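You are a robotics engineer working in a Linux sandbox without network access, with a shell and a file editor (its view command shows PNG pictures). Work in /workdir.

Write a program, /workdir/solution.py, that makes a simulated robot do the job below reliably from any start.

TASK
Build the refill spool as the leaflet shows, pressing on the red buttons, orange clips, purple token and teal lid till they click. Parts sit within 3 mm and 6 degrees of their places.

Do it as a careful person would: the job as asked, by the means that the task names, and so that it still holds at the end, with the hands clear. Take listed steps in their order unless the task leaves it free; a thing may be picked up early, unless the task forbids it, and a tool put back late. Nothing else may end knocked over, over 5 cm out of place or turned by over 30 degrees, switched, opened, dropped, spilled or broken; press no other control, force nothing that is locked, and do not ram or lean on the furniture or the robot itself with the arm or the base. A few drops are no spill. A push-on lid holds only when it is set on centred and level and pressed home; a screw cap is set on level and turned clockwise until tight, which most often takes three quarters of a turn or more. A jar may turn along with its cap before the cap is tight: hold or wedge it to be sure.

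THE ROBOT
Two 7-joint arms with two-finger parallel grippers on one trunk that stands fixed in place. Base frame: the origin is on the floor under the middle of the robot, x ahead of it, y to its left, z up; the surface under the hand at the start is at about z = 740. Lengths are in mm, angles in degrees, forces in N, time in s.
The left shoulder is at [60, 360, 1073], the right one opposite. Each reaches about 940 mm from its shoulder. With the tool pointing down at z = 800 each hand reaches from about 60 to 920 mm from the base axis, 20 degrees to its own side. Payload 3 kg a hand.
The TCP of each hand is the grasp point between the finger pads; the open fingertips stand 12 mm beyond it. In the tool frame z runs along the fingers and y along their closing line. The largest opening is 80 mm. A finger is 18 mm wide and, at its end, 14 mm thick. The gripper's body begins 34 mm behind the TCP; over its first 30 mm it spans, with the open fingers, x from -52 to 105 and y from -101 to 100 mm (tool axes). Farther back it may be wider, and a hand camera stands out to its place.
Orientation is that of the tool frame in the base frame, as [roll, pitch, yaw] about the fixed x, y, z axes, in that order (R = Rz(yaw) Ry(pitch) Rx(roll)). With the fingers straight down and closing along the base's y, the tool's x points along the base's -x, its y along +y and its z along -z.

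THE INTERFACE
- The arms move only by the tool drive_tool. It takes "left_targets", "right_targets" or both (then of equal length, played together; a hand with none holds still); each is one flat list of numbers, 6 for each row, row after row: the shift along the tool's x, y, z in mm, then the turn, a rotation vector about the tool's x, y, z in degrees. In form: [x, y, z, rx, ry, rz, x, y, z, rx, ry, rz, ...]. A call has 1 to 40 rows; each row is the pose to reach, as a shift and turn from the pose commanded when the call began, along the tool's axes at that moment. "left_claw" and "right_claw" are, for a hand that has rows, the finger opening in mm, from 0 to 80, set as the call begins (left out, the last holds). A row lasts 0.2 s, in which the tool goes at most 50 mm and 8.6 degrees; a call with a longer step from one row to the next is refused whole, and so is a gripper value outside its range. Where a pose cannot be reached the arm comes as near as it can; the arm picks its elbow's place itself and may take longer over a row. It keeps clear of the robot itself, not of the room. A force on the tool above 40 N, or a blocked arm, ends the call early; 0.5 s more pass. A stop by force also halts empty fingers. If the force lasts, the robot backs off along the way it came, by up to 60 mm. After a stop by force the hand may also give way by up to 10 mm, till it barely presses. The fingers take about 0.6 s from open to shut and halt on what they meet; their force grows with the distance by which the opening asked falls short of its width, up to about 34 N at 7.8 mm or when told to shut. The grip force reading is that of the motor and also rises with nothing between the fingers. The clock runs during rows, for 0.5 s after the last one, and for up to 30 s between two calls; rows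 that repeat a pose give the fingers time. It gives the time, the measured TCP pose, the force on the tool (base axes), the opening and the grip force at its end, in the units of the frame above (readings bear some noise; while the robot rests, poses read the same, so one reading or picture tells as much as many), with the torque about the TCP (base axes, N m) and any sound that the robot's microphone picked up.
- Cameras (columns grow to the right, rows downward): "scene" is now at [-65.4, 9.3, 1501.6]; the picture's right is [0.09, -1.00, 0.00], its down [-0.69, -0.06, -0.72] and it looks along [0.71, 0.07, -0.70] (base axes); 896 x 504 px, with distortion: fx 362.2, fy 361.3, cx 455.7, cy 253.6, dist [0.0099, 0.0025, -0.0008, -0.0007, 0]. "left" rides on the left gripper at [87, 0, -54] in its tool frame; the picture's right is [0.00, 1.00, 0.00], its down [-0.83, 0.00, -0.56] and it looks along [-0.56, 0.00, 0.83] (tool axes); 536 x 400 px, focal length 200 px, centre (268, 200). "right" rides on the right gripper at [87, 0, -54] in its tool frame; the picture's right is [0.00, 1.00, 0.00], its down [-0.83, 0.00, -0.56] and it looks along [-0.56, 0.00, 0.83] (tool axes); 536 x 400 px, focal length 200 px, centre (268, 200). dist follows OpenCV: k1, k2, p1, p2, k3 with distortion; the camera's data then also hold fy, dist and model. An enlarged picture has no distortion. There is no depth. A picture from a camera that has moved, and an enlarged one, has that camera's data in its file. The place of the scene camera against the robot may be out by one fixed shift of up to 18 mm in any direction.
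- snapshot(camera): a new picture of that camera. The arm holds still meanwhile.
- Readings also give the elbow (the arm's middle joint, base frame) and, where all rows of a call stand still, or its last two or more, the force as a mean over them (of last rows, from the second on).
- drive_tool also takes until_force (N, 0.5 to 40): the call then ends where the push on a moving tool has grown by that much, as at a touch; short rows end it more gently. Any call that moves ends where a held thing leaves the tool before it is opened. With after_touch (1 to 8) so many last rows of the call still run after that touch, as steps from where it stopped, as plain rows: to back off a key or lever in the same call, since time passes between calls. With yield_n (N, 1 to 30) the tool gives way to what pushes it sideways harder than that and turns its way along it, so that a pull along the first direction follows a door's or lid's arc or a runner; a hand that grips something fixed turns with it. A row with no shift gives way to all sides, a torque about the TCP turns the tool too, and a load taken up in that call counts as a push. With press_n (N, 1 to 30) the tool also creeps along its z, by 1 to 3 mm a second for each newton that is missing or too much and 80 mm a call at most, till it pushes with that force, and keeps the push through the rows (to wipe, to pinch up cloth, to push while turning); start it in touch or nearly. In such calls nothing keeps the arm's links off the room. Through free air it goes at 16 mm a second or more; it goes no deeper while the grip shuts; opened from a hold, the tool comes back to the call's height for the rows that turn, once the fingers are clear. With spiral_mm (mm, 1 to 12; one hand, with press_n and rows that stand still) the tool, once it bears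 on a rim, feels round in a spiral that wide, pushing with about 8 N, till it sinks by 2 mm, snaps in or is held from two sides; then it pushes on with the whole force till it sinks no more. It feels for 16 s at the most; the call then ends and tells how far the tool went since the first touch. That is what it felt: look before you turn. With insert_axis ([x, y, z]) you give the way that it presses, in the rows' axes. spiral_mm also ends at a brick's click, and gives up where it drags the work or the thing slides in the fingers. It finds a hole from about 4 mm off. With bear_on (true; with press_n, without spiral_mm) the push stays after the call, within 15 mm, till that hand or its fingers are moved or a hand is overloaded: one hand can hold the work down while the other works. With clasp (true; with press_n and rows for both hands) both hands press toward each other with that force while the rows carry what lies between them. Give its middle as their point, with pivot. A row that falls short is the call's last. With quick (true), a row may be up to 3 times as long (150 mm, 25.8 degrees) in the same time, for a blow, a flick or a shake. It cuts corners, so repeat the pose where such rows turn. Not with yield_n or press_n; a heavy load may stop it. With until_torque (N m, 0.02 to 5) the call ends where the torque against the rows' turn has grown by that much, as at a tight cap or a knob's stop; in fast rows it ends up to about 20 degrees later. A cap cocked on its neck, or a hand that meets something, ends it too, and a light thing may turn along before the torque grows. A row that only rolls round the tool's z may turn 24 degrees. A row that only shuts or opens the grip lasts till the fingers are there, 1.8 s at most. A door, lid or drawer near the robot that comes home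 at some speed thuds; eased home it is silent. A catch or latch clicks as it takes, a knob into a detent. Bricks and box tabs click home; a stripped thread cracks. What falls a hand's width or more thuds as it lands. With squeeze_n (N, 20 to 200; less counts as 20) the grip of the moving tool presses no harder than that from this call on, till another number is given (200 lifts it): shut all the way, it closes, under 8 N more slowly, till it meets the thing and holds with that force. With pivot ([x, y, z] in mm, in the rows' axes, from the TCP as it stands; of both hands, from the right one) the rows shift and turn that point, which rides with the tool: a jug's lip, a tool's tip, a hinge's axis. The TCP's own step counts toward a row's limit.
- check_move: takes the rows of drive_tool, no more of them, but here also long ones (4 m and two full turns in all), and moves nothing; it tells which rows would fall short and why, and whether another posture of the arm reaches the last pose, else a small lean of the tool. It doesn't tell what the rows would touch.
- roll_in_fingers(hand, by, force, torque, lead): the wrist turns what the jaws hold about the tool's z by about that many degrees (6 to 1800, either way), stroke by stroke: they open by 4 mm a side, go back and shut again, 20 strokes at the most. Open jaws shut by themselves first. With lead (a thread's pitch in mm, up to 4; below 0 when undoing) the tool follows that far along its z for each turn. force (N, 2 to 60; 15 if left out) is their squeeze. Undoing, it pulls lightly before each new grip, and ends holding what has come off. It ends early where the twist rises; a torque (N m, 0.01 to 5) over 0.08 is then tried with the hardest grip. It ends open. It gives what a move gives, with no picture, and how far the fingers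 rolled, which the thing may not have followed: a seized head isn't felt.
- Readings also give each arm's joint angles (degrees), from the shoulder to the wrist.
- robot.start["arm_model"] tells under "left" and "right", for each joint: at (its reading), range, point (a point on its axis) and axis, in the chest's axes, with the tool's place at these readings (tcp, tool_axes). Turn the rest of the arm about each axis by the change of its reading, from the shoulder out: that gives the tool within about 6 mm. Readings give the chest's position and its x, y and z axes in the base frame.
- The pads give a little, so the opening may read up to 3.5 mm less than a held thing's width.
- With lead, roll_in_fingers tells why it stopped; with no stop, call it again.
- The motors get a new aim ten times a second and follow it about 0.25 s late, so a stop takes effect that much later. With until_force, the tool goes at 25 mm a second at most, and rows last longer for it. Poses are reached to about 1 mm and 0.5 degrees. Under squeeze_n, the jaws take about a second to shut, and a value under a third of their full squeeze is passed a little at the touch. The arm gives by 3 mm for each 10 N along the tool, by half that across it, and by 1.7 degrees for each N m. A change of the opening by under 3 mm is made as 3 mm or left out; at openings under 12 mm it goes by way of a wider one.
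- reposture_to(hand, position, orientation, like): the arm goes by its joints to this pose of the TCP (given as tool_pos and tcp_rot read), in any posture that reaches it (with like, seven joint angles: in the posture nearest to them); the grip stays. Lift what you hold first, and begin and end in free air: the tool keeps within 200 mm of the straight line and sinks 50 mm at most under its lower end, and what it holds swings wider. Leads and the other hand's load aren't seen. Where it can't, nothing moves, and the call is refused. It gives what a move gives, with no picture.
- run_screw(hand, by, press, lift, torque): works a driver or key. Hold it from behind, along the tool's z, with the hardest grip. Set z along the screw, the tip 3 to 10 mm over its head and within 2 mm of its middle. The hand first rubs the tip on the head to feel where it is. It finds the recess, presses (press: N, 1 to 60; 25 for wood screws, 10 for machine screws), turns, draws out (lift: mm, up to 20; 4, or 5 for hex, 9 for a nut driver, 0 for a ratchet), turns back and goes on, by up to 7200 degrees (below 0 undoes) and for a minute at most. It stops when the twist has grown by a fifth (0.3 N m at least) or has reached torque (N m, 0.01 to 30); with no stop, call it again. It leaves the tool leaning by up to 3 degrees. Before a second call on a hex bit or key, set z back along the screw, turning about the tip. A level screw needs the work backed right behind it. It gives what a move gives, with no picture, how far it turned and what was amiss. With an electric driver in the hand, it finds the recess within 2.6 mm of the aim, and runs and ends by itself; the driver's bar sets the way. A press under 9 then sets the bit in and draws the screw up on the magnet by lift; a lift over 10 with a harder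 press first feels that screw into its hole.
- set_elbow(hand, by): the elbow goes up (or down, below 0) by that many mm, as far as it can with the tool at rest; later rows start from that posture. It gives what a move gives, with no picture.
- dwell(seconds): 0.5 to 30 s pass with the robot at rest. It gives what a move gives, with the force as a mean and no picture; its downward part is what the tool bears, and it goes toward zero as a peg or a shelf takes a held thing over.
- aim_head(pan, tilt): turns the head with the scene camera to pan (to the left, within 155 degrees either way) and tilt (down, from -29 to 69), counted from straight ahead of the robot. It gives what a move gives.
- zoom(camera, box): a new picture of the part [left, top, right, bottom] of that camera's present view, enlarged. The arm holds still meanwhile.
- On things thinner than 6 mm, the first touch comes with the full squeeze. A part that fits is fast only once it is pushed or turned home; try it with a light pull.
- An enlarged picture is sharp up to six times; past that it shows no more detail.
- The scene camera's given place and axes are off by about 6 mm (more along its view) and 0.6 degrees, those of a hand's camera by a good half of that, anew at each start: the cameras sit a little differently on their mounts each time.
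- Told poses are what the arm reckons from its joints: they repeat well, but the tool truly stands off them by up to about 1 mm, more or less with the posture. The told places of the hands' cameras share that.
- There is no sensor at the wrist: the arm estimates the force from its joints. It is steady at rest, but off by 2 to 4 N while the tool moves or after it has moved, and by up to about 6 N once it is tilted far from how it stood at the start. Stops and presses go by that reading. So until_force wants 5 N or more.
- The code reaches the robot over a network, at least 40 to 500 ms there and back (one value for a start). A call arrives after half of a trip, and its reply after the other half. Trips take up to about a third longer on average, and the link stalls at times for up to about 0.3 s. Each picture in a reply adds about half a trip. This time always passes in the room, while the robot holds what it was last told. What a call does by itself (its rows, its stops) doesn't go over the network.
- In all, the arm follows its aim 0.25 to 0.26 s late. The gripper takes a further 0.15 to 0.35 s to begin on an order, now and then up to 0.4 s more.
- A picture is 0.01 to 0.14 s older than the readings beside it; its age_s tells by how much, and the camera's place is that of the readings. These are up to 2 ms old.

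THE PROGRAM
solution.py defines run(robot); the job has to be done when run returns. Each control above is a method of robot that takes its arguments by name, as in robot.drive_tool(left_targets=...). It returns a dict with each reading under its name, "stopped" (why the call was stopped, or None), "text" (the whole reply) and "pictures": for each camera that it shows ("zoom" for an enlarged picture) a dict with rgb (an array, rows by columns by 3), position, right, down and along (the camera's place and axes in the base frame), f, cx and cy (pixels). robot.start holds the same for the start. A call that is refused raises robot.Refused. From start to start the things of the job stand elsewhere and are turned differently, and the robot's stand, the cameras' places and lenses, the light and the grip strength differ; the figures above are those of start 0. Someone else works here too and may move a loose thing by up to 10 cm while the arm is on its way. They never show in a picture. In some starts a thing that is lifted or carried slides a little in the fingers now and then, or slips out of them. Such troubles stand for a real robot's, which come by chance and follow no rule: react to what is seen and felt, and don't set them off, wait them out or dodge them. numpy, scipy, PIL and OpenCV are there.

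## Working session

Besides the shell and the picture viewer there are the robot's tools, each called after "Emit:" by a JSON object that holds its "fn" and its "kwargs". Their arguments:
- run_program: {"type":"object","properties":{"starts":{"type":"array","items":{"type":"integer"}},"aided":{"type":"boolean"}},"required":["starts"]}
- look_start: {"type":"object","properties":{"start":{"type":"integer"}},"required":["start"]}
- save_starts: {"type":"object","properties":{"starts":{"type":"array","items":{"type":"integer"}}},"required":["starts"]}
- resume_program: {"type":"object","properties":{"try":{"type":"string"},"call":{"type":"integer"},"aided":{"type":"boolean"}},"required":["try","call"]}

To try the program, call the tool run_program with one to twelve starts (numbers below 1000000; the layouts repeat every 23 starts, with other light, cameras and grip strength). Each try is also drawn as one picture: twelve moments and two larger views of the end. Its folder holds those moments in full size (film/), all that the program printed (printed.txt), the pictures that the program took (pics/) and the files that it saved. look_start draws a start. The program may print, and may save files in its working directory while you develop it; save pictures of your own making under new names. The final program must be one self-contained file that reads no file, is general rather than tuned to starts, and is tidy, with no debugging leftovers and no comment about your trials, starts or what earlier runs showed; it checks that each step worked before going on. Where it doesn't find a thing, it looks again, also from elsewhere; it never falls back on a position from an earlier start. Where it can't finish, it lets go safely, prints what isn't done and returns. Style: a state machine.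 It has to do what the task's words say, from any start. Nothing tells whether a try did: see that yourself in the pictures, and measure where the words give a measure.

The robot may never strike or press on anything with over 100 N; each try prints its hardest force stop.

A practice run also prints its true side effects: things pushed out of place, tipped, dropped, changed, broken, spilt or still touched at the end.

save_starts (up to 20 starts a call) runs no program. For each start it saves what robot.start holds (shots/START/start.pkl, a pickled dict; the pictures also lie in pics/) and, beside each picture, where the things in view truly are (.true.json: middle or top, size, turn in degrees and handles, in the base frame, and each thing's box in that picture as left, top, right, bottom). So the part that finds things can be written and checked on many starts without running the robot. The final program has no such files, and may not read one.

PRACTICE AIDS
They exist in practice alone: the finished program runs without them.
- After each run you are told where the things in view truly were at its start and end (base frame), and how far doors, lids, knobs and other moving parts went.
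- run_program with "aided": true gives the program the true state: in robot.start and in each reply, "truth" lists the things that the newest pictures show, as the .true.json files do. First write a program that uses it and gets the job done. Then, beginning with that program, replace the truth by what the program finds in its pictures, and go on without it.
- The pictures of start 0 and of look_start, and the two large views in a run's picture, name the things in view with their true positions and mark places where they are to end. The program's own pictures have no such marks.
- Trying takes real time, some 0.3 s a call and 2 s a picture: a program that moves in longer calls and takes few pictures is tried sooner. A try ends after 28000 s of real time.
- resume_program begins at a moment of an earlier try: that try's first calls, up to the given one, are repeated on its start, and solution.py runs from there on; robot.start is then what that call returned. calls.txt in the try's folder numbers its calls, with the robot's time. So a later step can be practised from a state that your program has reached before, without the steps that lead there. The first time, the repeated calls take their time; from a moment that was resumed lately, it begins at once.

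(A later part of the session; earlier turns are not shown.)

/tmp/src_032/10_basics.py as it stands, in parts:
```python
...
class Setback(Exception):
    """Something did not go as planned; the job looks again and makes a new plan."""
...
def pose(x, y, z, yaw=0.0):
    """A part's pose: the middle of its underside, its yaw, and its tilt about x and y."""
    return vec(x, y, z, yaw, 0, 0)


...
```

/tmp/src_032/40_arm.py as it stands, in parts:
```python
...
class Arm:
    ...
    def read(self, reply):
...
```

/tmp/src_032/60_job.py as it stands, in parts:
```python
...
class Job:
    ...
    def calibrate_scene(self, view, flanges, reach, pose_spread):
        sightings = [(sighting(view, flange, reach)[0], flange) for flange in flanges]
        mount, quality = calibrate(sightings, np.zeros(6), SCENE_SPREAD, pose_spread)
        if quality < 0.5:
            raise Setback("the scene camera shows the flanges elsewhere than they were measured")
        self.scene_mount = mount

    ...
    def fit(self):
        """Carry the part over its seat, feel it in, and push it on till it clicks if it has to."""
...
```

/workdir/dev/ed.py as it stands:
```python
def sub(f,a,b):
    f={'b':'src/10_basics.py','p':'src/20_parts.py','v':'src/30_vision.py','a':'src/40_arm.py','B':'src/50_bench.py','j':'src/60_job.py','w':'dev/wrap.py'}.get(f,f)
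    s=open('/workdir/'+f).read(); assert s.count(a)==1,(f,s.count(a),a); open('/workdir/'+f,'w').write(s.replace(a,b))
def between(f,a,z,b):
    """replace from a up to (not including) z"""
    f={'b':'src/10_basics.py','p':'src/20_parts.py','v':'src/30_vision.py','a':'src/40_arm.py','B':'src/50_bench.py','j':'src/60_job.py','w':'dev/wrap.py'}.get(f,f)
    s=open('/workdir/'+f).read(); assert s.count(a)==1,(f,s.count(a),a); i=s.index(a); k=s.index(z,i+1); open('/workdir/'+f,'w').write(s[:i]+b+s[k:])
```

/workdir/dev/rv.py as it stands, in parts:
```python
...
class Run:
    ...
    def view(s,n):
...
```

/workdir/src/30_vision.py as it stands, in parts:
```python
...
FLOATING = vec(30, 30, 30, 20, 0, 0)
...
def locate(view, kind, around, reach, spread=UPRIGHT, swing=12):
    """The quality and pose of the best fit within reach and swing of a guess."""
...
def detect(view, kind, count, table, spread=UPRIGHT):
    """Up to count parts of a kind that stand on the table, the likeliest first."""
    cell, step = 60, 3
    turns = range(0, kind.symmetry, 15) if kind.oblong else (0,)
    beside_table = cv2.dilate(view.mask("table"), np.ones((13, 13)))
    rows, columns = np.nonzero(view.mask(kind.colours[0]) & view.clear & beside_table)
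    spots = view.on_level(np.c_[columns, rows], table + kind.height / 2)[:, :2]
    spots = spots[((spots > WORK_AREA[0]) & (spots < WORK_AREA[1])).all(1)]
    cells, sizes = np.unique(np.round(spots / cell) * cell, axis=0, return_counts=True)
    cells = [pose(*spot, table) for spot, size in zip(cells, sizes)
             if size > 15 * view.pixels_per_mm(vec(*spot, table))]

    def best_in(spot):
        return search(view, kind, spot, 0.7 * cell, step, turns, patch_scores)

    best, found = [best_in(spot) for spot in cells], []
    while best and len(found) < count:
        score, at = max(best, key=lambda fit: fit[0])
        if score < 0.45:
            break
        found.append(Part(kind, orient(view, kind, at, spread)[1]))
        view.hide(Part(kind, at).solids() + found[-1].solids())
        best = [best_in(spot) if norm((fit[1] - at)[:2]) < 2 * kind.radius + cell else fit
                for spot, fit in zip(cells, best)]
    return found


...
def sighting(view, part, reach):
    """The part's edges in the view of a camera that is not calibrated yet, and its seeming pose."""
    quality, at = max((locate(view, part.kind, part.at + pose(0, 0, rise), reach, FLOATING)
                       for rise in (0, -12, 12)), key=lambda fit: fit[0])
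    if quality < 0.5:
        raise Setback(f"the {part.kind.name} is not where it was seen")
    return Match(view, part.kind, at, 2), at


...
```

```bash
cd /workdir && cat src/60_job.py
```

```text
# ---------------------------------------------------------------- the job

HEADROOM = 150                              # over the table, for an empty hand on its way
MOST_STEPS = 100                            # of the state machine, for any one part
PUSHES = (15, 22, 22, 30, 30, 38, 38)       # newtons, in the order in which they are tried
SCENE_SPREAD = (15, 15, 15, 0.5, 0.5, 0.5)  # how far the cameras may sit off their told poses
HAND_SPREAD = (8, 8, 8, 0.5, 0.5, 0.5)
# Offsets from its seat at which a part is tried, till it goes in.
NUDGES = ([stance((0, 0, 0), 0)] + [stance(shift, 0) for shift in ring(1, 0, 4)]
          + [stance((0, 0, 0), yaw) for yaw in (3, -3)] + [stance(shift, 0) for shift in ring(2, 0, 6)])


class State(Enum):
    MEASURE = auto()
    SURVEY = auto()
    SEARCH = auto()
    PLAN = auto()
    PICK = auto()
    SET_DOWN = auto()
    FIT = auto()
    PRESS = auto()
    CHECK = auto()
    RECOVER = auto()
    GIVE_UP = auto()
    DONE = auto()


class Job:
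    def __init__(self, robot):
        self.robot = robot
        self.arms = [Arm(robot, "left"), Arm(robot, "right")]
        self.bench = Bench(self.arms)
        self.scene_mount = np.zeros(6)
        self.calibrated = False
        self.site = None            # where the spool is built
        self.move = None
        self.held = None            # the pose of the held part in the frame of the hand
        self.at_grasp = None        # a view of that part at the grasp, and its pose in the view
        self.proud = 0              # how far the part stood over its seat when it was let go
        self.presses = 0
        self.steps = 0

    def run(self):
        state = State.MEASURE
        while state is not State.DONE:
            self.steps += 1
            if self.steps > MOST_STEPS:
                state = State.GIVE_UP
            try:
                state = getattr(self, state.name.lower())()
            except (Setback, self.robot.Refused, ValueError, cv2.error) as setback:
                print("Setback:", setback)
                state = State.RECOVER

    # -- looking

    def travel(self, arm, at, opening=None):
        arm.travel(at, self.bench.table + HEADROOM, opening)

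    def park(self):
        for arm in self.arms:
            arm.park(self.bench.table + HEADROOM)

    def scene(self):
        """The whole table as the scene camera sees it, with the arms out of the way."""
        self.park()
        whole = self.robot.start["pictures"]["scene"]
        (near, right), (far, left) = WORK_AREA + [[20, 20], [-40, -20]]
        middle = (left + right) / 2
        boxes = [zoom_box(whole, block((near, far), sides, self.bench.table + vec(0, 60)))
                 for sides in ((middle - 10, left), (right, middle + 10))]
        return mosaic([self.robot.zoom(camera="scene", box=box)["pictures"]["zoom"] for box in boxes],
                      self.scene_mount)

    @staticmethod
    def close_up(arm, part, reach):
        levels = (0,) if part.kind.radius > 80 else (0, part.kind.height)
        return arm.picture(place(turned(*((part.kind.radius + reach, z) for z in levels)), part.at))

    def look_from(self, arm, part, yaw, height):
        """Bring the hand's camera to look down on a flange, turned by yaw from the arm's side."""
        yaw += bearing(arm.shoulder - part.at[:3])
        self.travel(arm, arm.drawn_in(looking_at(part.at[:3], yaw, height)))

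    def look_round(self, point, height, reach):
        """Views of what is within reach of a point, from up to three sides."""
        self.park()
        arm, stances = self.bench.vantages(point, height)
        views = []
        for at in stances:
            self.travel(arm, at, 80)
            views.append(arm.picture(point + turned((reach, -reach / 2), (reach, reach / 2))))
            if norm((point - self.bench.base.at[:3])[:2]) < 120:
                with suppress(Setback):
                    self.measure_spool(arm)
        return views

    def measure_spool(self, arm, just_fitted=()):
        """Fix the spool's pose from where the hand is."""
        bench = self.bench
        fitted = [*bench.fitted, *just_fitted]
        level = 50 if any(part.kind is COLLAR for part in fitted) else 0
        view = arm.picture(ring(RIM + 10, level) + bench.base.at[:3])
        if self.held is not None:
            view.hide(Part(self.move.part.kind, self.in_hand()).solids(), 6)
        quality, at = locate(view, assembly(fitted), bench.base.at, 10)
        if quality < 0.3:
            raise Setback("the spool is not where it was seen")
        bench.base.at = at

    def clues(self):
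        """Points where the missing part may be: by the scene camera, its seats, and a hand's tour."""
        bench = self.bench
        last, view = bench.missing.middle(), self.scene()
        with suppress(Setback):
            bench.find_spool(view, 24)
        yield from bench.leads(view)
        seats = [bench.seated(seat).middle() for seat in bench.seats_for(bench.missing.kind)]
        yield from sorted(seats, key=lambda point: norm(point - last))
        tour = block((650, 880), np.linspace(*WORK_AREA[:, 1] + (90, -90), 5), [bench.table])
        for point in [last, bench.base.at[:3], *sorted(tour, key=lambda point: norm(point - last))]:
            for view in self.look_round(point, 250, 170):
                yield from bench.leads(view)

    # -- holding

    def take_up(self, part):
        """From now on, the part's place is in doubt until it has been put somewhere."""
        if part is not self.bench.base:
            self.bench.loose = [other for other in self.bench.loose if other is not part]
            self.bench.missing = part
        self.presses = 0
        for arm in self.arms:
            arm.clicked = False

    def clicked(self):
        return any(arm.clicked for arm in self.arms)

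    def holding(self):
        arm, move = self.move.arm, self.move
        return arm.grips and abs(arm.width - move.grip.width) < (4 if move.seat else 7)

    def in_hand(self):
        """The pose of the part that is held."""
        return compose(pose(*self.move.arm.point, self.move.arm.yaw), self.held)

    def seated(self):
        """The pose that the part of the present move has in its seat."""
        return self.bench.seated(self.move.seat).at

    def stance_to_put(self, at):
        """The tool's pose that has the held part at a pose."""
        yaw = at[3] - self.held[3]
        return stance(at[:3] - spin(yaw) @ self.held[:3], yaw, self.move.lean)

    def view_of_hold(self):
        return self.close_up(self.move.arm, Part(self.move.part.kind, self.in_hand()), 8)

    def note_hold(self):
        """Keep a view of the part in the fingers, in the frame of the hand."""
        arm, view = self.move.arm, self.view_of_hold()
        view.reframe(arm.point, arm.axes @ tool_axes(0, self.move.lean).T)
        if self.move.part.kind is STAVE:
            self.measure_stave(view)
        quality, seen = refine([view], self.move.part.kind, self.held, 2, (2, 0.3, 1, 0.5, 0, 2))
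        self.at_grasp = view, seen if quality > 0.5 else self.held.copy()

    def measure_stave(self, view):
        """A stave can sit anywhere along its curve between the pads; take that from the view."""
        fits = [refine([view], STAVE, self.held + pose(0, 0, 0, yaw), 2, (3, 2, 1, 6, 0, 1))
                for yaw in range(-8, 9, 4)]
        quality, seen = max(fits, key=lambda fit: fit[0])
        if quality > 0.5:
            self.held[0] = view.on_level(view.project(seen[None, :3]), self.held[2])[0, 0]
            self.held[3] = seen[3]

    def check_hold(self):
        """See that the part sits between the fingers as it did, or allow for a level slide."""
        kind, view, (first, seen) = self.move.part.kind, self.view_of_hold(), self.at_grasp
        view.position, view.axes = first.position, first.axes
        before, stayed = (Match(one, kind, seen, 6).quality(seen) for one in (first, view))
        if stayed < 0.55 * before or not self.holding():
            quality, now = refine([view], kind, seen, 4, (3, 0.5, 3, 3, 0, 3))
            slid = now - seen
            if quality < 0.55 or norm(slid[:2]) > 4 or abs(slid[5]) > 2 or not self.holding():
                raise Setback(f"the {kind.name} has slid in the fingers")
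            self.held[:4] += slid[:4]

    def carry(self, end):
        """Take the held part along, till the tool is at the end stance."""
        move, arm = self.move, self.move.arm
        way = self.bench.route(move, self.held, end)
        step = 20 if move.part.kind in (COIL, STAVE) else 30
        arm.go(way[0], step=step)
        arm.follow(way[1:], step=step)
        if arm.goal[2] > end[2] + 1:
            arm.go(end, step=step)

    def let_go(self):
        move, arm = self.move, self.move.arm
        move.part.at = self.in_hand()
        arm.set_fingers(move.opening(10))
        self.held = None
        arm.go(raised(arm.goal, 40), step=20)

    def accept(self, seat):
        """Count the missing part as fitted."""
        bench = self.bench
        bench.seats.remove(seat)
        bench.fitted.append(seat)
        bench.missing, bench.avoid, self.steps = None, [], 0
        return State.SURVEY

    # -- the states

    def measure(self):
        """Find the flanges, feel the table's height, and calibrate the three cameras on them."""
        bench = self.bench
        view = self.scene()
        bench.find_flanges(view)
        flanges = [bench.base] + bench.of_kind(COLLAR)
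        self.calibrate_scene(view, flanges, 10, (5, 5, 0, 5, 0, 0))
        bench.take_stock(view)
        bench.map_table(view)
        self.feel_table()
        for arm, flange in zip(self.arms, flanges):
            flange.at[2] = bench.table
            self.calibrate_hand(arm, flange)
        self.calibrate_scene(self.scene(), flanges, 60, np.zeros(6))
        bench.loose = flanges[1:]
        self.calibrated = True
        return State.SURVEY

    def calibrate_scene(self, view, flanges, reach, pose_spread):
        sightings = [(sighting(view, flange, reach)[0], flange) for flange in flanges]
        mount, quality = calibrate(sightings, np.zeros(6), SCENE_SPREAD, pose_spread)
        if quality < 0.5:
            raise Setback("the scene camera shows the flanges elsewhere than they were measured")
        self.scene_mount = mount

    def feel_table(self):
        bench = self.bench
        obstacles = bench.obstacles() + (0, 0, 25, 0)
        arm, at = bench.handiest(bench.free_spots(35, obstacles)[::3], [180], obstacles)
        self.travel(arm, raised(at, 30), opening=0)
        if not arm.lower(at[2] - 25, step=2):
            raise Setback("the table is not where it should be")
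        bench.table = arm.point[2] - FINGER_TIP
        arm.go(raised(arm.goal, 30))
        arm.go(raised(arm.goal, 120), opening=80)
        if arm is not self.arms[0]:
            self.park()

    def calibrate_hand(self, arm, flange):
        sightings = []
        for yaw, height in ((0, 180), (70, 130), (0, 110), (-70, 130)):
            self.look_from(arm, flange, yaw, height)
            reach = 20 if sightings else 45
            match, at = sighting(self.close_up(arm, flange, reach), flange, reach)
            flange.at[[0, 1, 3]] = at[[0, 1, 3]]
            sightings.append((match, flange))
        arm.mount, quality = calibrate(sightings, arm.mount, HAND_SPREAD, UPRIGHT)
        if quality < 0.5:
            raise Setback(f"the {arm.side} camera's pictures do not agree")
        self.park()

    def survey(self):
        """See where everything on the table is now."""
        bench, self.move = self.bench, None
        if bench.missing:
            return State.SEARCH
        view = self.scene()
        if not bench.strays():
            bench.find_spool(view, 115)
        bench.take_stock(view)
        bench.map_table(view)
        return State.PLAN

    def search(self):
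        """Find the missing part, and go on from how it lies."""
        bench, kind, tried = self.bench, self.bench.missing.kind, []
        for point in self.clues():
            if all(norm(point - other) > 10 for other in tried):
                tried.append(point)
                part = bench.recognise(self.look_round(point, HEADROOM, kind.span + 25), point)
                if part:
                    break
        else:
            print(f"The {kind.name} is nowhere to be seen.")
            return State.GIVE_UP
        seat, self.proud = bench.seat_of(part)
        if self.clicked() or self.proud < 2.5 and not kind.clicks:
            if self.proud > 3:
                print(f"Not done: the {kind.name} has clicked in, but does not sit true.")
            return self.accept(seat)
        if self.proud < 8 and kind.pressed and self.presses < 2:
            tops = place(ring(kind.press_radius, kind.height, 8), part.at)
            arm, at = bench.handiest(tops, range(0, 360, 30), bench.obstacles())
            self.move = Move(part, arm, None, 0, part.at, seat)
            self.park()
            self.travel(arm, raised(at, 40))
            return State.PRESS
        if bench.stands(part):
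            part.at = pose(*part.at[:2], bench.table, part.at[3])
        bench.loose.append(part)
        bench.missing = None
        return State.SURVEY

    def plan(self):
        """Choose the next move: stand a stray up, get the post flange to its site, or the next step."""
        bench = self.bench
        if not bench.seats:
            return State.DONE
        kind = bench.seats[0].kind
        if self.site is None:
            self.site = bench.best_site()
        if bench.strays():
            self.move = bench.best_rescue(bench.strays()[0]) or bench.best_clearing(bench.strays()[0])
        elif not bench.fitted and norm((self.site - bench.base.at)[:2]) > 5:
            blockers = bench.in_the_way(self.site)
            self.move = (bench.best_shift(blockers[0], self.site) if blockers
                         else bench.best_move(bench.base, self.site, MOVE_LEANS))
        elif bench.of_kind(kind):
            self.move = bench.best_step(kind)
        else:
            self.take_up(bench.seated(bench.seats[0]))
            return State.SEARCH
        if not self.move:
            self.site, self.steps = None, self.steps + MOST_STEPS // 5
            raise Setback("no way was found to go on")
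        return State.PICK

    def pick(self):
        """Measure the part from close by, and grasp it."""
        bench, move = self.bench, self.move
        arm, part, kind = move.arm, move.part, move.part.kind
        if kind.large and move.seat:
            self.look_from(arm, bench.base, 0, 170)
            self.measure_spool(arm)
        self.travel(arm, raised(move.stance_at(part.at), 150 if kind.large else 75), move.opening())
        self.take_up(part)
        if bench.stands(part):
            quality, at = locate(self.close_up(arm, part, 14), kind, part.at, 12)
            if quality < 0.5:
                raise Setback(f"the {kind.name} is not where it was seen")
            part.at = at
        grasp = move.stance_at(part.at)
        arm.go(raised(grasp, part.columns()[:, 3].max() + 24 - grasp[2]))
        hidden = screened(part.at[None, :3], eye(arm.goal), bench.obstacles(without=part))[0]
        if bench.stands(part) and not hidden:
            quality, at = refine([self.close_up(arm, part, 8)], kind, part.at, 2, (2, 2, 0, 2, 0, 0))
            if quality < 0.3 or norm((at - part.at)[:2]) > 3:
                raise Setback(f"the {kind.name} has been moved")
        if arm.lower(grasp[2]):
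            raise Setback(f"the fingers met something over the {kind.name}")
        arm.settle()
        arm.set_fingers(0)
        if not self.holding():
            arm.set_fingers(move.opening())
            raise Setback(f"the {kind.name} is not between the fingers")
        self.held = relative_to(pose(*arm.point, arm.yaw), part.at)
        self.held[1] = relative_to(pose(*grasp[:4]), part.at)[1]
        if kind.oblong:
            self.held[3] = -move.grip.yaw
        if not move.seat:
            return State.SET_DOWN
        self.note_hold()
        return State.FIT

    def set_down(self):
        """Put the held part on the table. One that was not upright has to be looked at again."""
        bench, move, arm, part = self.bench, self.move, self.move.arm, self.move.part
        end = move.landing(self.held)[0]
        self.carry(raised(end, 15))
        arm.lower(end[2] - 0.5, step=2)
        self.let_go()
        if move.pitch or part.tilt() > 5:
            part.at = move.goal
        else:
            part.at = pose(*part.at[:2], bench.table, part.at[3])
            if bench.missing:
                bench.loose.append(part)
                bench.missing = None
        return State.SURVEY

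    def fit(self):
        """Carry the part over its seat, feel it in, and push it on till it clicks if it has to."""
        move, arm, kind = self.move, self.move.arm, self.move.part.kind
        self.carry(raised(self.stance_to_put(self.seated()), kind.entry + (10 if kind.large else 18)))
        self.check_hold()
        if not kind.large:
            self.measure_spool(arm)
        home = self.stance_to_put(self.seated())
        enough = home[2] + (kind.entry / 2 if kind.clicks else kind.entry - 12 if kind.release else 1.5)
        arm.go(raised(home, arm.goal[2] - home[2]))
        for nudge in NUDGES:
            arm.go(raised(home, kind.entry + 4) + nudge)
            arm.lower(home[2] + kind.release - 3, force=10, step=2)
            if kind.clicks and arm.point[2] > enough:
                arm.feel_round(3)
            elif kind.release and enough < arm.point[2] < home[2] + kind.entry - 4:
                arm.lower(enough - 8, force=22, step=2)     # it has entered, but is a tight fit
            self.proud = arm.point[2] - home[2]
            if arm.point[2] < enough or self.clicked():
                for force in PUSHES[:4]:
                    if kind.clicks and not self.clicked():
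                        arm.push(force)
                self.let_go()
                return State.PRESS if kind.pressed else State.CHECK
            arm.go(raised(arm.goal, 5))
        raise Setback(f"the {kind.name} does not go into its place")

    def press(self):
        """Press on the part with shut fingers, till it has clicked and is felt to be home."""
        arm, kind = self.move.arm, self.move.part.kind
        self.presses += 1
        at = self.seated()
        top = at[:3] + kind.height * UP + kind.press_radius * heading(bearing(arm.point - at[:3]))
        home = stance(top + FINGER_TIP * UP, *arm.goal[3:])
        arm.go(raised(home, self.proud + 10), opening=0)
        arm.lower(home[2] - 8, step=2)

        def is_home():
            return arm.point[2] < home[2] + 3 and (self.clicked() or not kind.clicks)

        for force in PUSHES:
            if not is_home():
                arm.push(force)
        done, proud = is_home(), arm.point[2] - home[2]
        arm.go(raised(arm.goal, 30), step=20)
        if not done or proud < -3:
            raise Setback(f"the {kind.name} is not home, by {proud:.1f} mm")
        return State.CHECK

    def check(self):
        """Look at the part in its seat."""
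        bench, arm, seat, kind = self.bench, self.move.arm, self.move.seat, self.move.part.kind
        over = stance(self.seated()[:3] + (kind.height + (130 if kind.large else 75)) * UP, arm.goal[3])
        arm.go(arm.drawn_in(over), opening=80)
        self.measure_spool(arm, [seat])
        view = self.close_up(arm, bench.seated(seat), 8)
        bench.shield(view, kind)
        quality, at = refine([view], kind, self.seated(), 3, (3, 3, 0, 6, 0, 0))
        if quality < 0.4 or bench.seat_of(Part(kind, at))[1] > 1:
            raise Setback(f"the {kind.name} is not seen to sit true")
        return self.accept(seat)

    def recover(self):
        """See where the hands have stopped, and put a part that is still held back on the table."""
        bench, move = self.bench, self.move
        for arm in self.arms:
            arm.read(self.robot.dwell(seconds=0.5))
            arm.resume()
        if move and move.grip:
            bench.avoid.append((move.arm, move.stance_at(move.part.at)[3]))
        if self.held is not None:
            if move.arm.grips and not move.arm.slipped and not self.clicked():
                self.move = replace(move, goal=move.part.at, seat=None)
                if not bench.stands(move.part):
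                    bench.avoid.append((move.arm, move.landing(self.held)[0][3]))
                    bench.choose_landing(self.move, self.held)
                return State.SET_DOWN
            move.part.at = pose(*self.in_hand()[:2], bench.table, self.in_hand()[3])
            self.held = None
            move.arm.set_fingers(move.opening())
        return State.SURVEY if self.calibrated else State.MEASURE

    def give_up(self):
        print("Not done:", ", ".join(seat.kind.name for seat in self.bench.seats))
        with suppress(Setback, self.robot.Refused):
            if self.held is not None:
                self.move.arm.lower(self.bench.table + FINGER_TIP)
                self.let_go()
            self.park()
        return State.DONE


def run(robot):
    Job(robot).run()
```

```bash
cd /workdir && cat dev/st.py dev/rv.py dev/build.py dev/ed.py; ls dev; cat dev/lg.sh dev/sb.sh dev/chk.py
```

```text
# load a job from a state file:  job=load(run,call)
exec(open('/workdir/dev/rv.py').read()); exec(open('/workdir/src/60_job.py').read())
_w=open('/workdir/dev/wrap.py').read(); exec(_w[_w.index('def _thaw'):_w.index('for _s in State')]); exec(_w[_w.index('def _fmt_move'):_w.index('_trace(globals(), "orient"')])
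class _R: pass
def load(run,call,name=None):
    R=Run(run); r=_R(); r.start=R.rec[0][2]; job=Job(r); _thaw(job,R.state(call)); return job
# helpers to replay views of a run
exec(open('/workdir/dev/lib.py').read())
exec(load_src('55'))
import os, re
np.set_printoptions(precision=2, suppress=True, linewidth=200)
KINDS={k.name:k for k in LARGEST_FIRST}
class Run:
    def __init__(s, d):
        s.d=glob.glob(f'/workdir/runs/{d}*')[0] if not os.path.isdir(d) else d
        s.rec=[]; f=open(s.d+'/rec.pkl','rb')
        while True:
            try: s.rec.append(pickle.load(f))
            except Exception: break
        files=sorted(glob.glob(s.d+'/pics/*_zoom.png'),key=lambda p:int(os.path.basename(p).split('_')[0]))
        zs=[i for i,r in enumerate(s.rec) if r[0]=='zoom']
        s.files=dict(zip(zs,files[len(files)-len(zs):]))
        s.states={int(re.findall(r'state_(\d+)',p)[0]):p for p in glob.glob(s.d+'/state_*.pkl')}
    def state(s,n):
        ks=[k for k in s.states if k<=n] or [min(s.states)]
        return pickle.load(open(s.states[max(ks)],'rb'))[1]
    def tool(s,n,side):
        for i in range(n,-1,-1):
            r=s.rec[i][2]
            if side+'_tool_pos' in r:
                return np.array(r[side+'_tool_pos'],float), Rotation.from_euler('xyz',r[side+'_tcp_rot'],degrees=True).as_matrix(), r[side+'_width']
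    def view(s,n):
        cam=s.rec[n][1]['camera']; st=s.state(n); p=pic(s.files[n])
        if cam=='scene':
            n0=n if n+1<len(s.rec) and s.rec[n+1][0]=='zoom' and s.rec[n+1][1]['camera']=='scene' else n-1
            return mosaic([pic(s.files[n0]),pic(s.files[n0+1])],st['scene'])
        point,axes,w=s.tool(n,cam)
        v=View(p,st['arms'][cam=='right'][0])
        v.hide([f@axes.T+point for f in finger_points(w)],4)
        return v
def overlay(v,items,out,scale=1,crop=None):
    im=np.clip(v.rgb,0,255).astype(np.uint8).copy()
    im[v.clear==0]=(im[v.clear==0]*0.7+(0,50,0)).astype(np.uint8)
    im=cv2.resize(im,None,fx=scale,fy=scale,interpolation=cv2.INTER_CUBIC)
    for kind,at in items:
        pts,nor,t=edges(v,kind,at); m=Match(v,kind,at,2); near=m.good.copy(); near[near]=abs(m.misses(at))<max(1,0.4*v.pixels_per_mm(at[:3]))
        for p,g in zip(v.project(place(pts,at)),near):
            cv2.circle(im,tuple(np.round((p+.5)*scale*16-8).astype(int)),24,(0,255,0) if g else (255,255,0),-1,cv2.LINE_AA,4)
    if crop is not None: im=im[crop[1]*scale:crop[3]*scale,crop[0]*scale:crop[2]*scale]
    if out: cv2.imwrite(out,im[...,::-1])
    return im
def side_by_side(ims,out,cols=2):
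    h=max(i.shape[0] for i in ims); w=max(i.shape[1] for i in ims)
    ims=[np.pad(i,((0,h-i.shape[0]),(0,w-i.shape[1]),(0,0))) for i in ims]
    ims+= [np.zeros_like(ims[0])]*(-len(ims)%cols)
    cv2.imwrite(out,np.vstack([np.hstack(ims[i:i+cols]) for i in range(0,len(ims),cols)])[...,::-1])
def fits_in_log(R,name):
    """(call, pose, state) of the hand-camera fits of a kind in a run's log"""
    L=open(R.d+'/log.txt').read().split('\n'); out=[]; state=''
    for i,l in enumerate(L):
        if l.startswith('=='): state=l.split()[1]
        m=re.match(r'\s+#(\d+) zoom (left|right)',L[i-1])
        if m and re.match(r'\s+(locate|refine): '+name,l):
            a,d=[np.array(x.split(),float) for x in re.findall(r'\[([^\]]*)\]',l)[:2]]
            out.append((int(m.group(1)),np.r_[a,0,0][:6],np.r_[d,0,0][:6],state))
    return out
def soft(v,k,at):
    m=Match(v,k,at,0.8*v.pixels_per_mm(at[:3])); s=np.zeros(len(m.good)); s[m.good]=np.exp(-0.5*(m.misses(at)/max(0.6,0.25*v.pixels_per_mm(at[:3])))**2)
    return share(s,m.clear)
def fit_params(K,p,steps,cases,rounds=3):
    p=list(p)
    def score(p):
        k=K(*p); return np.mean([soft(v,k,refine([v],k,at,1,sp)[1]) for v,at,sp in cases])
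    best=score(p); print('start',best)
    for r in range(rounds):
        for i,s in enumerate(steps):
            for sg in (1,-1):
                while s:
                    q=list(p); q[i]+=sg*s/2**r; sc=score(q)
                    if sc>best+1e-4: best,p=sc,q
                    else: break
        print(best,np.array(p))
    return p
"""python3 dev/build.py [clean | dev [run_dir call]]"""
exec(open('/workdir/dev/lib.py').read())
src=''.join(open(f).read() for f in SRC)
if sys.argv[1:2]!=['clean']:
    blob=None
    if len(sys.argv)>3:
        d=pickle.load(open(f'{sys.argv[2]}/state_{sys.argv[3]}.pkl','rb'))[1]
        whole=pickle.load(open('/workdir/shots/%s/start.pkl'%sys.argv[4],'rb'))['pictures']['scene'] if len(sys.argv)>4 else pickle.load(open('/workdir/shots/%d/start.pkl'%int(sys.argv[2].split('start')[1].split('_')[0]),'rb'))['pictures']['scene']
        blob=pickle.dumps((d,{k:v for k,v in whole.items() if k!='rgb'},int(sys.argv[3])))
    src+=open('/workdir/dev/wrap.py').read()+f'\n_RESUME = {blob!r}\n'
import os
if os.environ.get('X'): src+=open(os.environ['X']).read()
open('/workdir/solution.py','w').write(src)
compile(src,'solution.py','exec'); print('built',len(src.split('\n')),'lines')
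def sub(f,a,b):
    f={'b':'src/10_basics.py','p':'src/20_parts.py','v':'src/30_vision.py','a':'src/40_arm.py','B':'src/50_bench.py','j':'src/60_job.py','w':'dev/wrap.py'}.get(f,f)
    s=open('/workdir/'+f).read(); assert s.count(a)==1,(f,s.count(a),a); open('/workdir/'+f,'w').write(s.replace(a,b))
def between(f,a,z,b):
    """replace from a up to (not including) z"""
    f={'b':'src/10_basics.py','p':'src/20_parts.py','v':'src/30_vision.py','a':'src/40_arm.py','B':'src/50_bench.py','j':'src/60_job.py','w':'dev/wrap.py'}.get(f,f)
    s=open('/workdir/'+f).read(); assert s.count(a)==1,(f,s.count(a),a); i=s.index(a); k=s.index(z,i+1); open('/workdir/'+f,'w').write(s[:i]+b+s[k:])
ba1.py
ba2.py
ba3.py
base0.py
build.py
cals0.pkl
cams_collar.pkl
cams_post.pkl
chk.py
ed.py
exp_park.py
fits.py
hold.py
lg.sh
lib.py
meas.py
mont.py
mv.py
ov.py
press.py
rv.py
sb.sh
st.py
t1.py
t2.py
t3.py
t_48.py
t_cart.py
t_case.py
t_check.py
t_flange.py
t_hold.py
t_mask.py
t_plan.py
t_post.py
t_recog.py
t_rest.py
t_scene.py
t_sim.py
t_stave.py
t_stray.py
wrap.py
x_drop.py
x_far.py
x_stop.py
x_topple.py
x_twist.py
#!/bin/bash
# usage: lg.sh run [from-regex [n]]
f=$(ls -d /workdir/runs/$1*)/log.txt
sed -e 's/; the commanded pose now lies on the row.s line, as far along as the tool got//' -e 's/stopped in row/stop/' -e "s/'until_force'/uf/" -e "s/'left_claw'/claw/" -e "s/'right_claw'/claw/" -e 's/  */ /g' -e 's/ el[0-9]* / /' $f | grep -v "zoom\|take_stock\|map_table\|stance_to_put" | awk -v r="${2:-.}" -v n="${3:-60}" '$0~r{p=1} p&&n-->0' | cut -c1-${W:-170}
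#!/bin/bash
# usage: sb.sh run_dir [before] [after] : the log round each setback
f=/workdir/runs/$1/log.txt
sed -e 's/; the commanded pose now lies on the row.s line, as far along as the tool got//' -e 's/stopped in row/stop/' -e "s/'until_force'/uf/" -e "s/'left_claw'/claw/" -e "s/'right_claw'/claw/" -e 's/  */ /g' $f | grep -v "zoom\|take_stock\|map_table\|stance_to_put" | grep -B${2:-8} -A${3:-0} "${P:-SETBACK}" | cut -c1-${W:-200}
import sys,re,glob,numpy as np
for d in sys.argv[1:]:
  for f in sorted(glob.glob(f'/workdir/runs/{d}*/log.txt')):
    st=''; out=[]
    for l in open(f):
        if l.startswith('=='): st=l.split()[1]
        m=re.match(r'\s+refine: (.*) q([\d.]+) \[(.*)\] d \[(.*)\]',l)
        if m and st=='check':
            dd=np.array(m.group(4).split(),float); n=m.group(1).split()[-1][:4]
            out.append(f" | {n} {float(m.group(2))*100:.0f} {np.hypot(dd[0],dd[1]):.1f}"+(f",{dd[3]:.1f}" if n in('stav','coil','flan','clip') else ''))
    print(f.split('/')[-2][4:],''.join(out))
```

```bash
cd /workdir && cat > /tmp/e1.py <<'EOF'
exec(open('/workdir/dev/ed.py').read())
sub('v','''    cell, step = 60, 3
''','''    cell, step = 60, 6 if spread[2] else 3
''')
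between('v','''    quality, at = max((locate(view, part.kind, part.at + pose(0, 0, rise), reach, FLOATING)''','''    if quality < 0.5:
        raise Setback(f"the {part.kind.name} is not where it was seen")
    return Match''','''    toward_camera = pose(*view.position - part.at[:3])
    quality, at = max((locate(view, part.kind, part.at + share * toward_camera, reach, FLOATING)
                       for share in (0, -0.025, 0.025, -0.05, 0.05)), key=lambda fit: fit[0])
''')
sub('j','self.calibrate_scene(view, flanges, 10, (5, 5, 0, 5, 0, 0))','self.calibrate_scene(view, flanges, 10, (90, 90, 0, 5, 0, 0))')
EOF
python3 /tmp/e1.py; grep -h "table" runs/032_*/log.txt | grep -v map_table | head -20; time OMP_NUM_THREADS=1 python3 dev/t_flange.py 0 25 -25
```

```text
  feel_table: 740.20 
  feel_table: 739.40 
  feel_table: 740.40 
  feel_table: 740.10 
  feel_table: 740.30 
  feel_table: 740.80 
  feel_table: 739.30 
  feel_table: 740.40 
  feel_table: 740.60 
  feel_table: 740.40 
  feel_table: 740.30 
dz 0.0 33 runs; failed [] 
  mean [-3.06 -2.68 -0.08] sd [10.52  9.38  0.52] max [58.51 57.56  1.56] 
  few [] t 9.8
dz 25.0 33 runs; failed [('032_start99', 'the collar flange is not ')] 
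  mean [-1.41 -2.72 -0.09] sd [10.63  9.53  0.52] max [57.07 57.64  1.56] 
  few [] t 8.8
dz -25.0 33 runs; failed [] 
  mean [-4.52 -2.63 -0.08] sd [10.51  9.37  0.52] max [59.94 57.47  1.56] 
  few [] t 9.4
real	6m38.049s
user	12m36.416s
sys	0m1.733s
```

```bash
cd /workdir && cat > /tmp/e2.py <<'EOF'
exec(open('/workdir/dev/ed.py').read())
sub('v','''    quality, at = max((locate(view, part.kind, part.at + share * toward_camera, reach, FLOATING)
                       for share in (0, -0.025, 0.025, -0.05, 0.05)), key=lambda fit: fit[0])
''','''    quality, at = max((locate(view, part.kind, part.at + nearer * toward_camera, reach, FLOATING)
                       for nearer in (0, -0.025, 0.025, -0.05, 0.05)), key=lambda fit: fit[0])
''')
sub('dev/t_flange.py',"'\\n  few',","'\\n  worst',np.sort(abs(ok[:,:2]).max(1))[-8:],'\\n  few',")
EOF
python3 /tmp/e2.py; time OMP_NUM_THREADS=1 python3 dev/t_flange.py 0; cat dev/wrap.py
```

```text
dz 0.0 33 runs; failed [] 
  mean [-3.06 -2.68 -0.08] sd [10.52  9.38  0.52] max [58.51 57.56  1.56] 
  worst [11.99 12.21 12.59 12.78 12.87 13.21 45.54 58.51] 
  few [] t 9.2


# ======================= development only =======================
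import pickle as _pk, time as _tm, traceback as _tb, sys as _sys
np.set_printoptions(precision=2, suppress=True, linewidth=200)
_LOG = open("log.txt", "w")
def _log(*a):
    print(*a, file=_LOG, flush=True)

def _strip(r):
    r = dict(r)
    if "pictures" in r:
        r["pictures"] = {k: {a: b for a, b in v.items() if a != "rgb"} for k, v in r["pictures"].items()}
    return r

class _Recorder:
    def __init__(s, robot):
        s.robot, s.start, s.Refused, s.n, s.t = robot, robot.start, robot.Refused, 0, 0
        s.f = open("rec.pkl", "wb"); _pk.dump(("start", {}, _strip(robot.start)), s.f)
        if _RESUME:
            s.n = _pk.loads(_RESUME)[2]
            for _ in range(s.n): _pk.dump(("start", {}, _strip(robot.start)), s.f)
    def __getattr__(s, name):
        def call(**k):
            r = getattr(s.robot, name)(**k); s.n += 1
            _pk.dump((name, k, _strip(r)), s.f); s.f.flush()
            s.t = r.get("t", s.t)
            if name == "zoom": _log(f"    #{s.n} zoom", k["camera"], k["box"])
            else:
                side = "left" if "left_targets" in k or k.get("hand") == "left" else "right"
                extra = [l for l in r["text"].split("\n") if not l.startswith(("t:", "left", "right", "chest", "head", "stops so"))]
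                _log(f"    #{s.n} t{s.t:.0f} {side[0]} n{len(k.get(side + '_targets', [])) // 6}", {a: b for a, b in k.items() if "targets" not in a} or "",
                     np.array(r[side + "_tool_pos"]), "yaw%.1f" % r[side + "_tcp_rot"][2], "F", np.array(r[side + "_contact_force"]), "w", r[side + "_width"], "el%.0f" % r[side + "_elbow"][2], " ".join(extra).replace("the force on the tool changed by as much as was asked", "FORCE")[:330])
            return r
        return call

def _trace(owner, name, show):
    fn = getattr(owner, name) if isinstance(owner, type) else owner[name]
    def wrapped(*a, **k):
        t = _tm.process_time(); r = fn(*a, **k); msg = show(a, r)
        if msg: _log(f"  {name}:", msg, "(%.1fs)" % (_tm.process_time() - t) if _tm.process_time() - t > 1 else "")
        return r
    setattr(owner, name, wrapped) if isinstance(owner, type) else owner.__setitem__(name, wrapped)

def _fmt_move(m):
    return m and f"{m.part.kind.name} {m.part.at[:4]} {m.arm.side} grip({m.grip.yaw},{m.grip.x:.0f},{m.grip.y:.0f}) w{m.grip.width:.0f} lean {m.lean}{m.pitch:+.0f} -> {m.goal[:4]} seat={m.seat is not None} cost {m.cost:.1f}"
_trace(globals(), "orient", lambda a, r: f"{a[1].name} q{r[0]:.2f} {r[1][:4]}")
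_trace(globals(), "locate", lambda a, r: _sys._getframe(2).f_code.co_name not in ("orient", "<listcomp>", "<genexpr>") and f"{a[1].name} q{r[0]:.2f} {r[1][:4]} d {(r[1] - a[2])[:4]}")
_trace(globals(), "refine", lambda a, r: _sys._getframe(2).f_code.co_name not in ("orient", "locate", "<genexpr>", "take_stock", "resting_poses") and f"{a[1].name} q{r[0]:.2f} {r[1]} d {(r[1] - a[2])}")
_trace(globals(), "calibrate", lambda a, r: f"{r[0]} q{r[1]:.2f} {[p.at[:4] for p in dict.fromkeys(p for _, p in a[0])]}")
_trace(Bench, "take_stock", lambda a, r: " ".join(f"{p.kind.name.split()[-1][:4]}({p.at[0]:.0f},{p.at[1]:.0f},{p.at[3]:.0f})" for p in a[0].loose))
_trace(Bench, "best_site", lambda a, r: f"{r[:4]}")
_trace(Bench, "map_table", lambda a, r: f"{len(a[0].others)} tops {np.unique(a[0].others[:, 3] - a[0].table)}")
_trace(Job, "plan", lambda a, r: f"{r} {_fmt_move(a[0].move)}")
_quality = Match.quality
def _q(m, at):
    q = _quality(m, at)
    if "check_hold" in (_sys._getframe(1).f_code.co_name, _sys._getframe(2).f_code.co_name) and _sys._getframe(1).f_code.co_name != "refine": _log(f"  stayed: q{q:.2f}")
    return q
Match.quality = _q
_trace(Job, "measure_stave", lambda a, r: f"{a[0].held[:4]}")
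_trace(Job, "fit", lambda a, r: f"proud {a[0].proud:.1f}")
_trace(Bench, "leads", lambda a, r: f"{np.round(r).tolist()}")
_trace(Bench, "vantages", lambda a, r: f"{r[0].side} {np.round(r[1]).tolist()}")
_trace(Bench, "recognise", lambda a, r: f"at {a[2]} -> " + (f"{r.at} tilt {r.tilt():.0f} mid {r.middle()} q {[round(Match(v, r.kind, r.at, 2).quality(r.at), 2) for v in a[1]]} proud {a[0].seat_of(r)[1]:.1f}" if r else "None"))
_trace(Bench, "route", lambda a, r: f"lift {(r[::3, 2] + a[2][2] - a[0].table).round()} len {norm(np.diff(r[:, :2], axis=0)).sum():.0f} of {norm((r[-1] - r[0])[:2]):.0f}")
_trace(Job, "feel_table", lambda a, r: f"{a[0].bench.table:.2f}")
def _state(name):
    fn = getattr(Job, name)
    def wrapped(job):
        _log(f"== {name} #{job.robot.n} t{job.robot.t:.0f} {job.move.part.kind.name if job.move else ''}")
        if name in ("survey", "pick", "fit", "search"):
            _pk.dump((name, _freeze(job)), open(f"state_{job.robot.n}.pkl", "wb"))
        try: return fn(job)
        except Setback as e:
            _log("  SETBACK", e); raise
        except Exception:
            _log("  SETBACK EXC", _tb.format_exc()); raise
    setattr(Job, name, wrapped)
def _freeze(job):
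    b = job.bench; P = lambda ps: [(p.kind.name, p.at) for p in ps]
    return dict(table=b.table, border=b.border, others=b.others, base=b.base.at, loose=P(b.loose), fitted=P(b.fitted), seats=P(b.seats), scene=job.scene_mount, site=job.site,
                missing=P([b.missing] if b.missing else []), arms=[(a.mount, a.aim, a.goal) for a in job.arms])
def _thaw(job, d):
    K = {k.name: k for k in LARGEST_FIRST}; P = lambda ps: [Part(K[n], at) for n, at in ps]; b = job.bench
    b.table, b.border, b.others, b.base = d["table"], d["border"], d["others"], Part(BASE, d["base"])
    b.loose, b.fitted, b.seats = P(d["loose"]), P(d["fitted"]), P(d["seats"]); job.scene_mount, job.site = d["scene"], d["site"]
    b.missing = (P(d.get("missing", [])) + [None])[0]
    for p in b.fitted + b.seats: p.at[2] = dict(LEAFLET)[p.kind][0][2]
    for a, (m, aim, goal) in zip(job.arms, d["arms"]): a.mount, a.aim, a.goal = m, aim, goal
for _s in State:
    if _s is not State.DONE: _state(_s.name.lower())

def run(robot):
    job = Job(_Recorder(robot))
    try:
        if _RESUME:
            d, whole, _ = _pk.loads(_RESUME)
            job.robot.start = dict(robot.start, pictures={"scene": dict(whole, rgb=np.empty((504, 896, 3)))})
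            _thaw(job, d); job.measure = lambda: State.SURVEY; job.calibrated = True
        job.run()
    except Exception:
        _log(_tb.format_exc()); print(_tb.format_exc()[-900:])
    print("fitted", len(job.bench.fitted), "of 16")
    _log("END t", job.robot.t, "cpu", _tm.process_time())
real	2m11.751s
user	4m15.672s
sys	0m0.638s
```

```bash
cd /workdir && W=200 dev/lg.sh 032_start115 "." 2000 | grep -n -i "40 N\|force" | head; grep -h "SETBACK" runs/032_*/log.txt | sed 's/[0-9.-]\+//g' | sort | uniq -c | sort -rn | head -30
```

```text
26: #7 t24 r n28 {uf: 8} [ 680.2 -330.1 752.3] yaw179.9 F [-0.4 0.8 1.6] w 0.0 stop 18 (right hand): FORCE
27: #8 t25 r n13 {uf: 8} [ 680.2 -330.1 752.3] yaw179.9 F [0.5 0.5 1.6] w 0.0 stop 3 (right hand): FORCE
165: #109 t206 l n33 {uf: 10} [674.9 42.8 780.1] yaw113.6 F [ 0.6 -0.1 1.2] w 15.5 stop 33 (left hand): FORCE
321: #213 t378 l n19 {uf: 8} [672.4 10.3 800.1] yaw143.9 F [-0.5 -1.1 0. ] w 0.0 stop 18 (left hand): FORCE
322: #214 t379 l n4 {uf: 8} [672.2 10.4 800.1] yaw143.9 F [-0.8 -0.8 0.7] w 0.0 stop 3 (left hand): FORCE
412: #282 t488 l n15 {uf: 15} [693.4 96.5 808.9] yaw114.3 F [-0.6 -0.2 -1.3] w 13.7 heard: snap stop 6 (left hand): FORCE
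419: #287 t495 l n10 {uf: 8} [693.1 97.6 819.6] yaw114.3 F [-0.1 -0.8 -0.3] w 0.0 stop 10 (left hand): FORCE
420: #288 t497 l n5 {uf: 8} [693.1 97.6 819.6] yaw114.3 F [ 0.1 -1. 0. ] w 0.0 stop 4 (left hand): FORCE
451: #312 t529 l n15 {uf: 15} [726.5 24.3 809.9] yaw114.3 F [-0.2 -1.2 1.4] w 13.7 stop 5 (left hand): FORCE
453: #314 t532 l n15 {uf: 22} [726.6 24.3 809.9] yaw114.3 F [-1.2 -0.8 4.1] w 13.7 stop 7 (left hand): FORCE
     50   SETBACK the two flanges are not both in sight
      3   SETBACK a part has slipped out of the left hand
      2   SETBACK the lock button has been moved
      2   SETBACK the hub stave has slid in the fingers
      2   SETBACK a part has slipped out of the right hand
      1   SETBACK the refill coil has been moved
      1   SETBACK the collar flange has been moved
```

```bash
cd /workdir && grep -n "stopped" runs/032_start115/log.txt | grep -v "FORCE" | cut -c1-400; ls runs/032_start115; cat runs/032_start115/printed.txt; grep -n "until_force': 3[08]" runs/032_start115/log.txt | cut -c1-250
```

```text
586:    #318 t538 l n15 {'until_force': 30} [726.5  24.6 808.7] yaw114.3 F [-3.9 -0.6  5. ] w 13.7 el1188 heard: snap stopped in row 9 (left hand): the force on the tool passed its limit at 40 N (the readings are from after the stop); the commanded pose is now the measured one
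637:    #349 t581 r n1 {'press_n': 10, 'spiral_mm': 3} [672.3  44.4 809.7] yaw-155.0 F [-2.   0.9  2.4] w 14.1 el1203 the right tool went since the first touch: [-0.8, -0.1, -5.3] stopped in row 1 (right hand): it sank and bears again, or is held from two sides; the commanded pose is now the measured one
calls.txt
film
film.png
log.txt
pics
printed.txt
rec.pkl
solution.py
state_102.pkl
state_115.pkl
state_119.pkl
state_127.pkl
state_139.pkl
state_143.pkl
state_151.pkl
state_163.pkl
state_168.pkl
state_176.pkl
state_188.pkl
state_193.pkl
state_202.pkl
state_218.pkl
state_221.pkl
state_229.pkl
state_237.pkl
state_241.pkl
state_250.pkl
state_262.pkl
state_266.pkl
state_274.pkl
state_292.pkl
state_296.pkl
state_304.pkl
state_328.pkl
state_332.pkl
state_340.pkl
state_366.pkl
state_370.pkl
state_378.pkl
state_397.pkl
state_401.pkl
state_409.pkl
state_421.pkl
state_425.pkl
state_433.pkl
state_44.pkl
state_449.pkl
state_453.pkl
state_46.pkl
state_466.pkl
state_471.pkl
state_479.pkl
state_497.pkl
state_500.pkl
state_508.pkl
state_525.pkl
state_530.pkl
state_538.pkl
state_556.pkl
state_560.pkl
state_568.pkl
state_58.pkl
state_587.pkl
state_62.pkl
state_75.pkl
state_79.pkl
state_90.pkl
state_94.pkl
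Setback: the collar flange has been moved
fitted 16 of 16
586:    #318 t538 l n15 {'until_force': 30} [726.5  24.6 808.7] yaw114.3 F [-3.9 -0.6  5. ] w 13.7 el1188 heard: snap stopped in row 9 (left hand): the force on the tool passed its limit at 40 N (the readings are from after the stop); the commanded p
644:    #356 t592 r n15 {'until_force': 30} [673.4  45.3 806. ] yaw-155.0 F [-2.1 -1.2  3.6] w 14.1 el1201 heard: snap stopped in row 11 (right hand): FORCE; the commanded pose now lies on the row's line, as far along as the tool got
```

```bash
cd /workdir && python3 dev/chk.py 032 | cut -c1-330; echo; for k in "hub stave" "refill coil" "collar flange" "lock button" "drier sleeve" "silica gel cartridge" "vented lid" "purple token" "strand clip" "spool" "post flange"; do echo -n "$k locate: "; grep -h "locate: $k" runs/032_*/log.txt runs/028_*/log.txt | grep -o " q[0-9.]*" | tr -d ' q' | sort -n | awk '{a[NR]=$1} END{print NR, a[1],a[2],a[3],a[4],a[5],"...",a[int(NR/2)]}'; done; grep -h "calibrate:" runs/032_*/log.txt runs/028_*/log.txt | grep -o " q[0-9.]*" | tr -d ' q' | sort -n | head -12 | xargs
```

```text
start100  | stav 83 0.4,-0.3 | stav 84 0.3,-0.3 | stav 77 0.4,1.3 | stav 68 0.9,-0.5 | coil 61 0.6,-0.0 | flan 96 0.1,-0.0 | butt 100 1.3 | butt 100 1.1 | butt 99 0.8 | butt 100 1.1 | slee 92 0.6 | cart 85 1.4 | lid 75 0.1 | toke 98 0.2 | clip 78 0.2,-0.8 | clip 77 0.0,0.8
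start101  | stav 77 0.6,-0.4 | stav 81 0.2,0.0 | stav 70 0.4,-0.4 | stav 74 0.3,1.0 | coil 54 1.6,-0.1 | flan 100 0.0,-0.0 | butt 98 0.9 | butt 99 0.9 | butt 100 0.8 | butt 98 0.7 | slee 95 1.0 | cart 90 1.7 | lid 82 0.7 | toke 98 0.2 | clip 75 0.1,-0.4 | clip 78 0.2,0.4
start102  | stav 83 0.4,0.3 | stav 80 0.4,-0.0 | stav 74 0.6,-1.2 | stav 77 0.9,-0.5 | coil 58 0.8,1.1 | flan 100 0.0,0.0 | butt 99 0.6 | butt 100 0.3 | butt 99 0.3 | butt 99 0.6 | slee 94 0.2 | cart 92 2.2 | lid 78 0.7 | toke 98 0.2 | clip 79 0.1,0.4 | clip 76 0.2,-0.3
start103  | stav 81 0.2,-1.1 | stav 71 0.5,-0.4 | stav 71 0.5,-1.8 | stav 78 0.2,-0.8 | coil 60 1.1,0.9 | flan 100 0.1,0.0 | butt 98 0.9 | butt 100 1.0 | butt 98 0.9 | butt 100 0.7 | slee 98 0.7 | cart 78 2.1 | lid 91 0.6 | toke 100 0.4 | clip 77 0.1,-1.2 | clip 78 0.0,0.8
start115  | stav 73 0.1,-1.0 | stav 79 0.2,-0.5 | stav 80 0.9,0.2 | stav 71 0.5,-0.9 | coil 49 0.6,-0.6 | flan 98 0.0,0.0 | butt 100 0.2 | butt 98 0.6 | butt 100 1.1 | butt 97 1.1 | slee 94 0.8 | cart 85 1.0 | lid 75 0.5 | toke 98 0.2 | clip 77 0.1,-0.6 | clip 78 0.1,0.2
start116  | stav 88 0.4,-0.4 | stav 81 0.2,-0.2 | stav 75 0.3,0.5 | stav 64 0.8,0.5 | coil 62 0.3,0.4 | flan 100 0.1,0.0 | butt 100 1.0 | butt 100 0.9 | butt 99 0.3 | butt 100 0.5 | slee 95 0.7
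start117  | stav 75 0.4,-0.2 | stav 70 0.5,-1.0 | stav 70 0.7,0.2 | stav 74 0.3,-0.9 | coil 51 1.4,-0.1 | flan 100 0.0,-0.0 | butt 99 0.6 | butt 100 0.4 | butt 100 0.6 | butt 100 1.0 | slee 98 0.1 | cart 85 1.8 | lid 77 0.4 | toke 99 0.2 | clip 79 0.3,-1.2 | clip 79 0.2,1.8
start118  | stav 85 0.3,0.1 | stav 72 0.9,0.0 | stav 82 0.4,1.3 | stav 71 0.9,-0.5 | coil 58 0.5,0.9 | flan 96 0.0,-0.0 | butt 100 1.1 | butt 100 1.0 | butt 99 0.6 | butt 99 0.6 | slee 94 0.4 | cart 79 1.4 | lid 72 1.0 | toke 98 0.2 | clip 79 0.0,0.2 | clip 79 0.1,-0.0
start119  | stav 76 0.6,-0.3 | stav 77 0.7,-0.6 | stav 71 0.3,0.4 | stav 71 1.1,-1.8 | coil 51 1.1,0.7 | flan 97 0.1,0.0 | butt 100 0.8 | butt 99 0.9 | butt 100 0.5 | butt 100 1.4 | slee 95 0.3 | cart 89 2.0 | lid 73 0.8 | toke 96 0.4 | clip 79 0.2,0.1 | clip 78 0.3,1.7
start120  | stav 79 0.2,-1.0 | stav 70 0.7,-1.1 | stav 74 0.1,0.9 | stav 75 0.6,0.3 | coil 53 1.0,0.4 | flan 99 0.0,-0.0 | butt 98 1.0 | butt 99 0.8 | butt 99 0.8 | butt 100 0.7 | slee 95 0.6 | cart 89 1.4 | lid 87 0.4 | toke 97 0.2 | clip 79 0.2,-0.5 | clip 77 0.3,1.1
start121  | stav 78 0.8,0.7 | stav 79 0.3,0.5 | stav 71 0.5,-0.7 | stav 67 0.1,-0.4 | coil 62 0.8,0.1 | flan 99 0.1,0.0 | butt 100 0.8 | butt 100 1.2 | butt 100 0.8 | butt 100 0.7 | slee 95 0.5 | cart 88 0.8 | lid 76 0.3 | toke 98 0.7 | clip 75 0.1,0.9 | clip 80 0.2,-0.1
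start99 

hub stave locate: 105 0.72 0.73 0.74 0.75 0.76 ... 0.84
refill coil locate: 24 0.54 0.55 0.56 0.56 0.56 ... 0.59
collar flange locate: 25 0.96 0.96 0.97 0.97 0.98 ... 0.98
lock button locate: 120 0.00 0.86 0.99 0.99 0.99 ... 1.00
drier sleeve locate: 25 0.86 0.88 0.89 0.89 0.91 ... 0.94
silica gel cartridge locate: 38 0.52 0.70 0.71 0.76 0.77 ... 0.86
vented lid locate: 37 0.91 0.91 0.92 0.93 0.95 ... 0.98
purple token locate: 22 0.98 0.98 0.99 0.99 0.99 ... 0.99
strand clip locate: 48 0.82 0.92 0.95 0.96 0.97 ... 1.00
spool locate: 1251 0.48 0.49 0.49 0.50 0.50 ... 0.88
post flange locate: 23 0.98 0.99 0.99 1.00 1.00 ... 1.00
0.79 0.79 0.79 0.80 0.80 0.80 0.80 0.81 0.81 0.81 0.81 0.82
```

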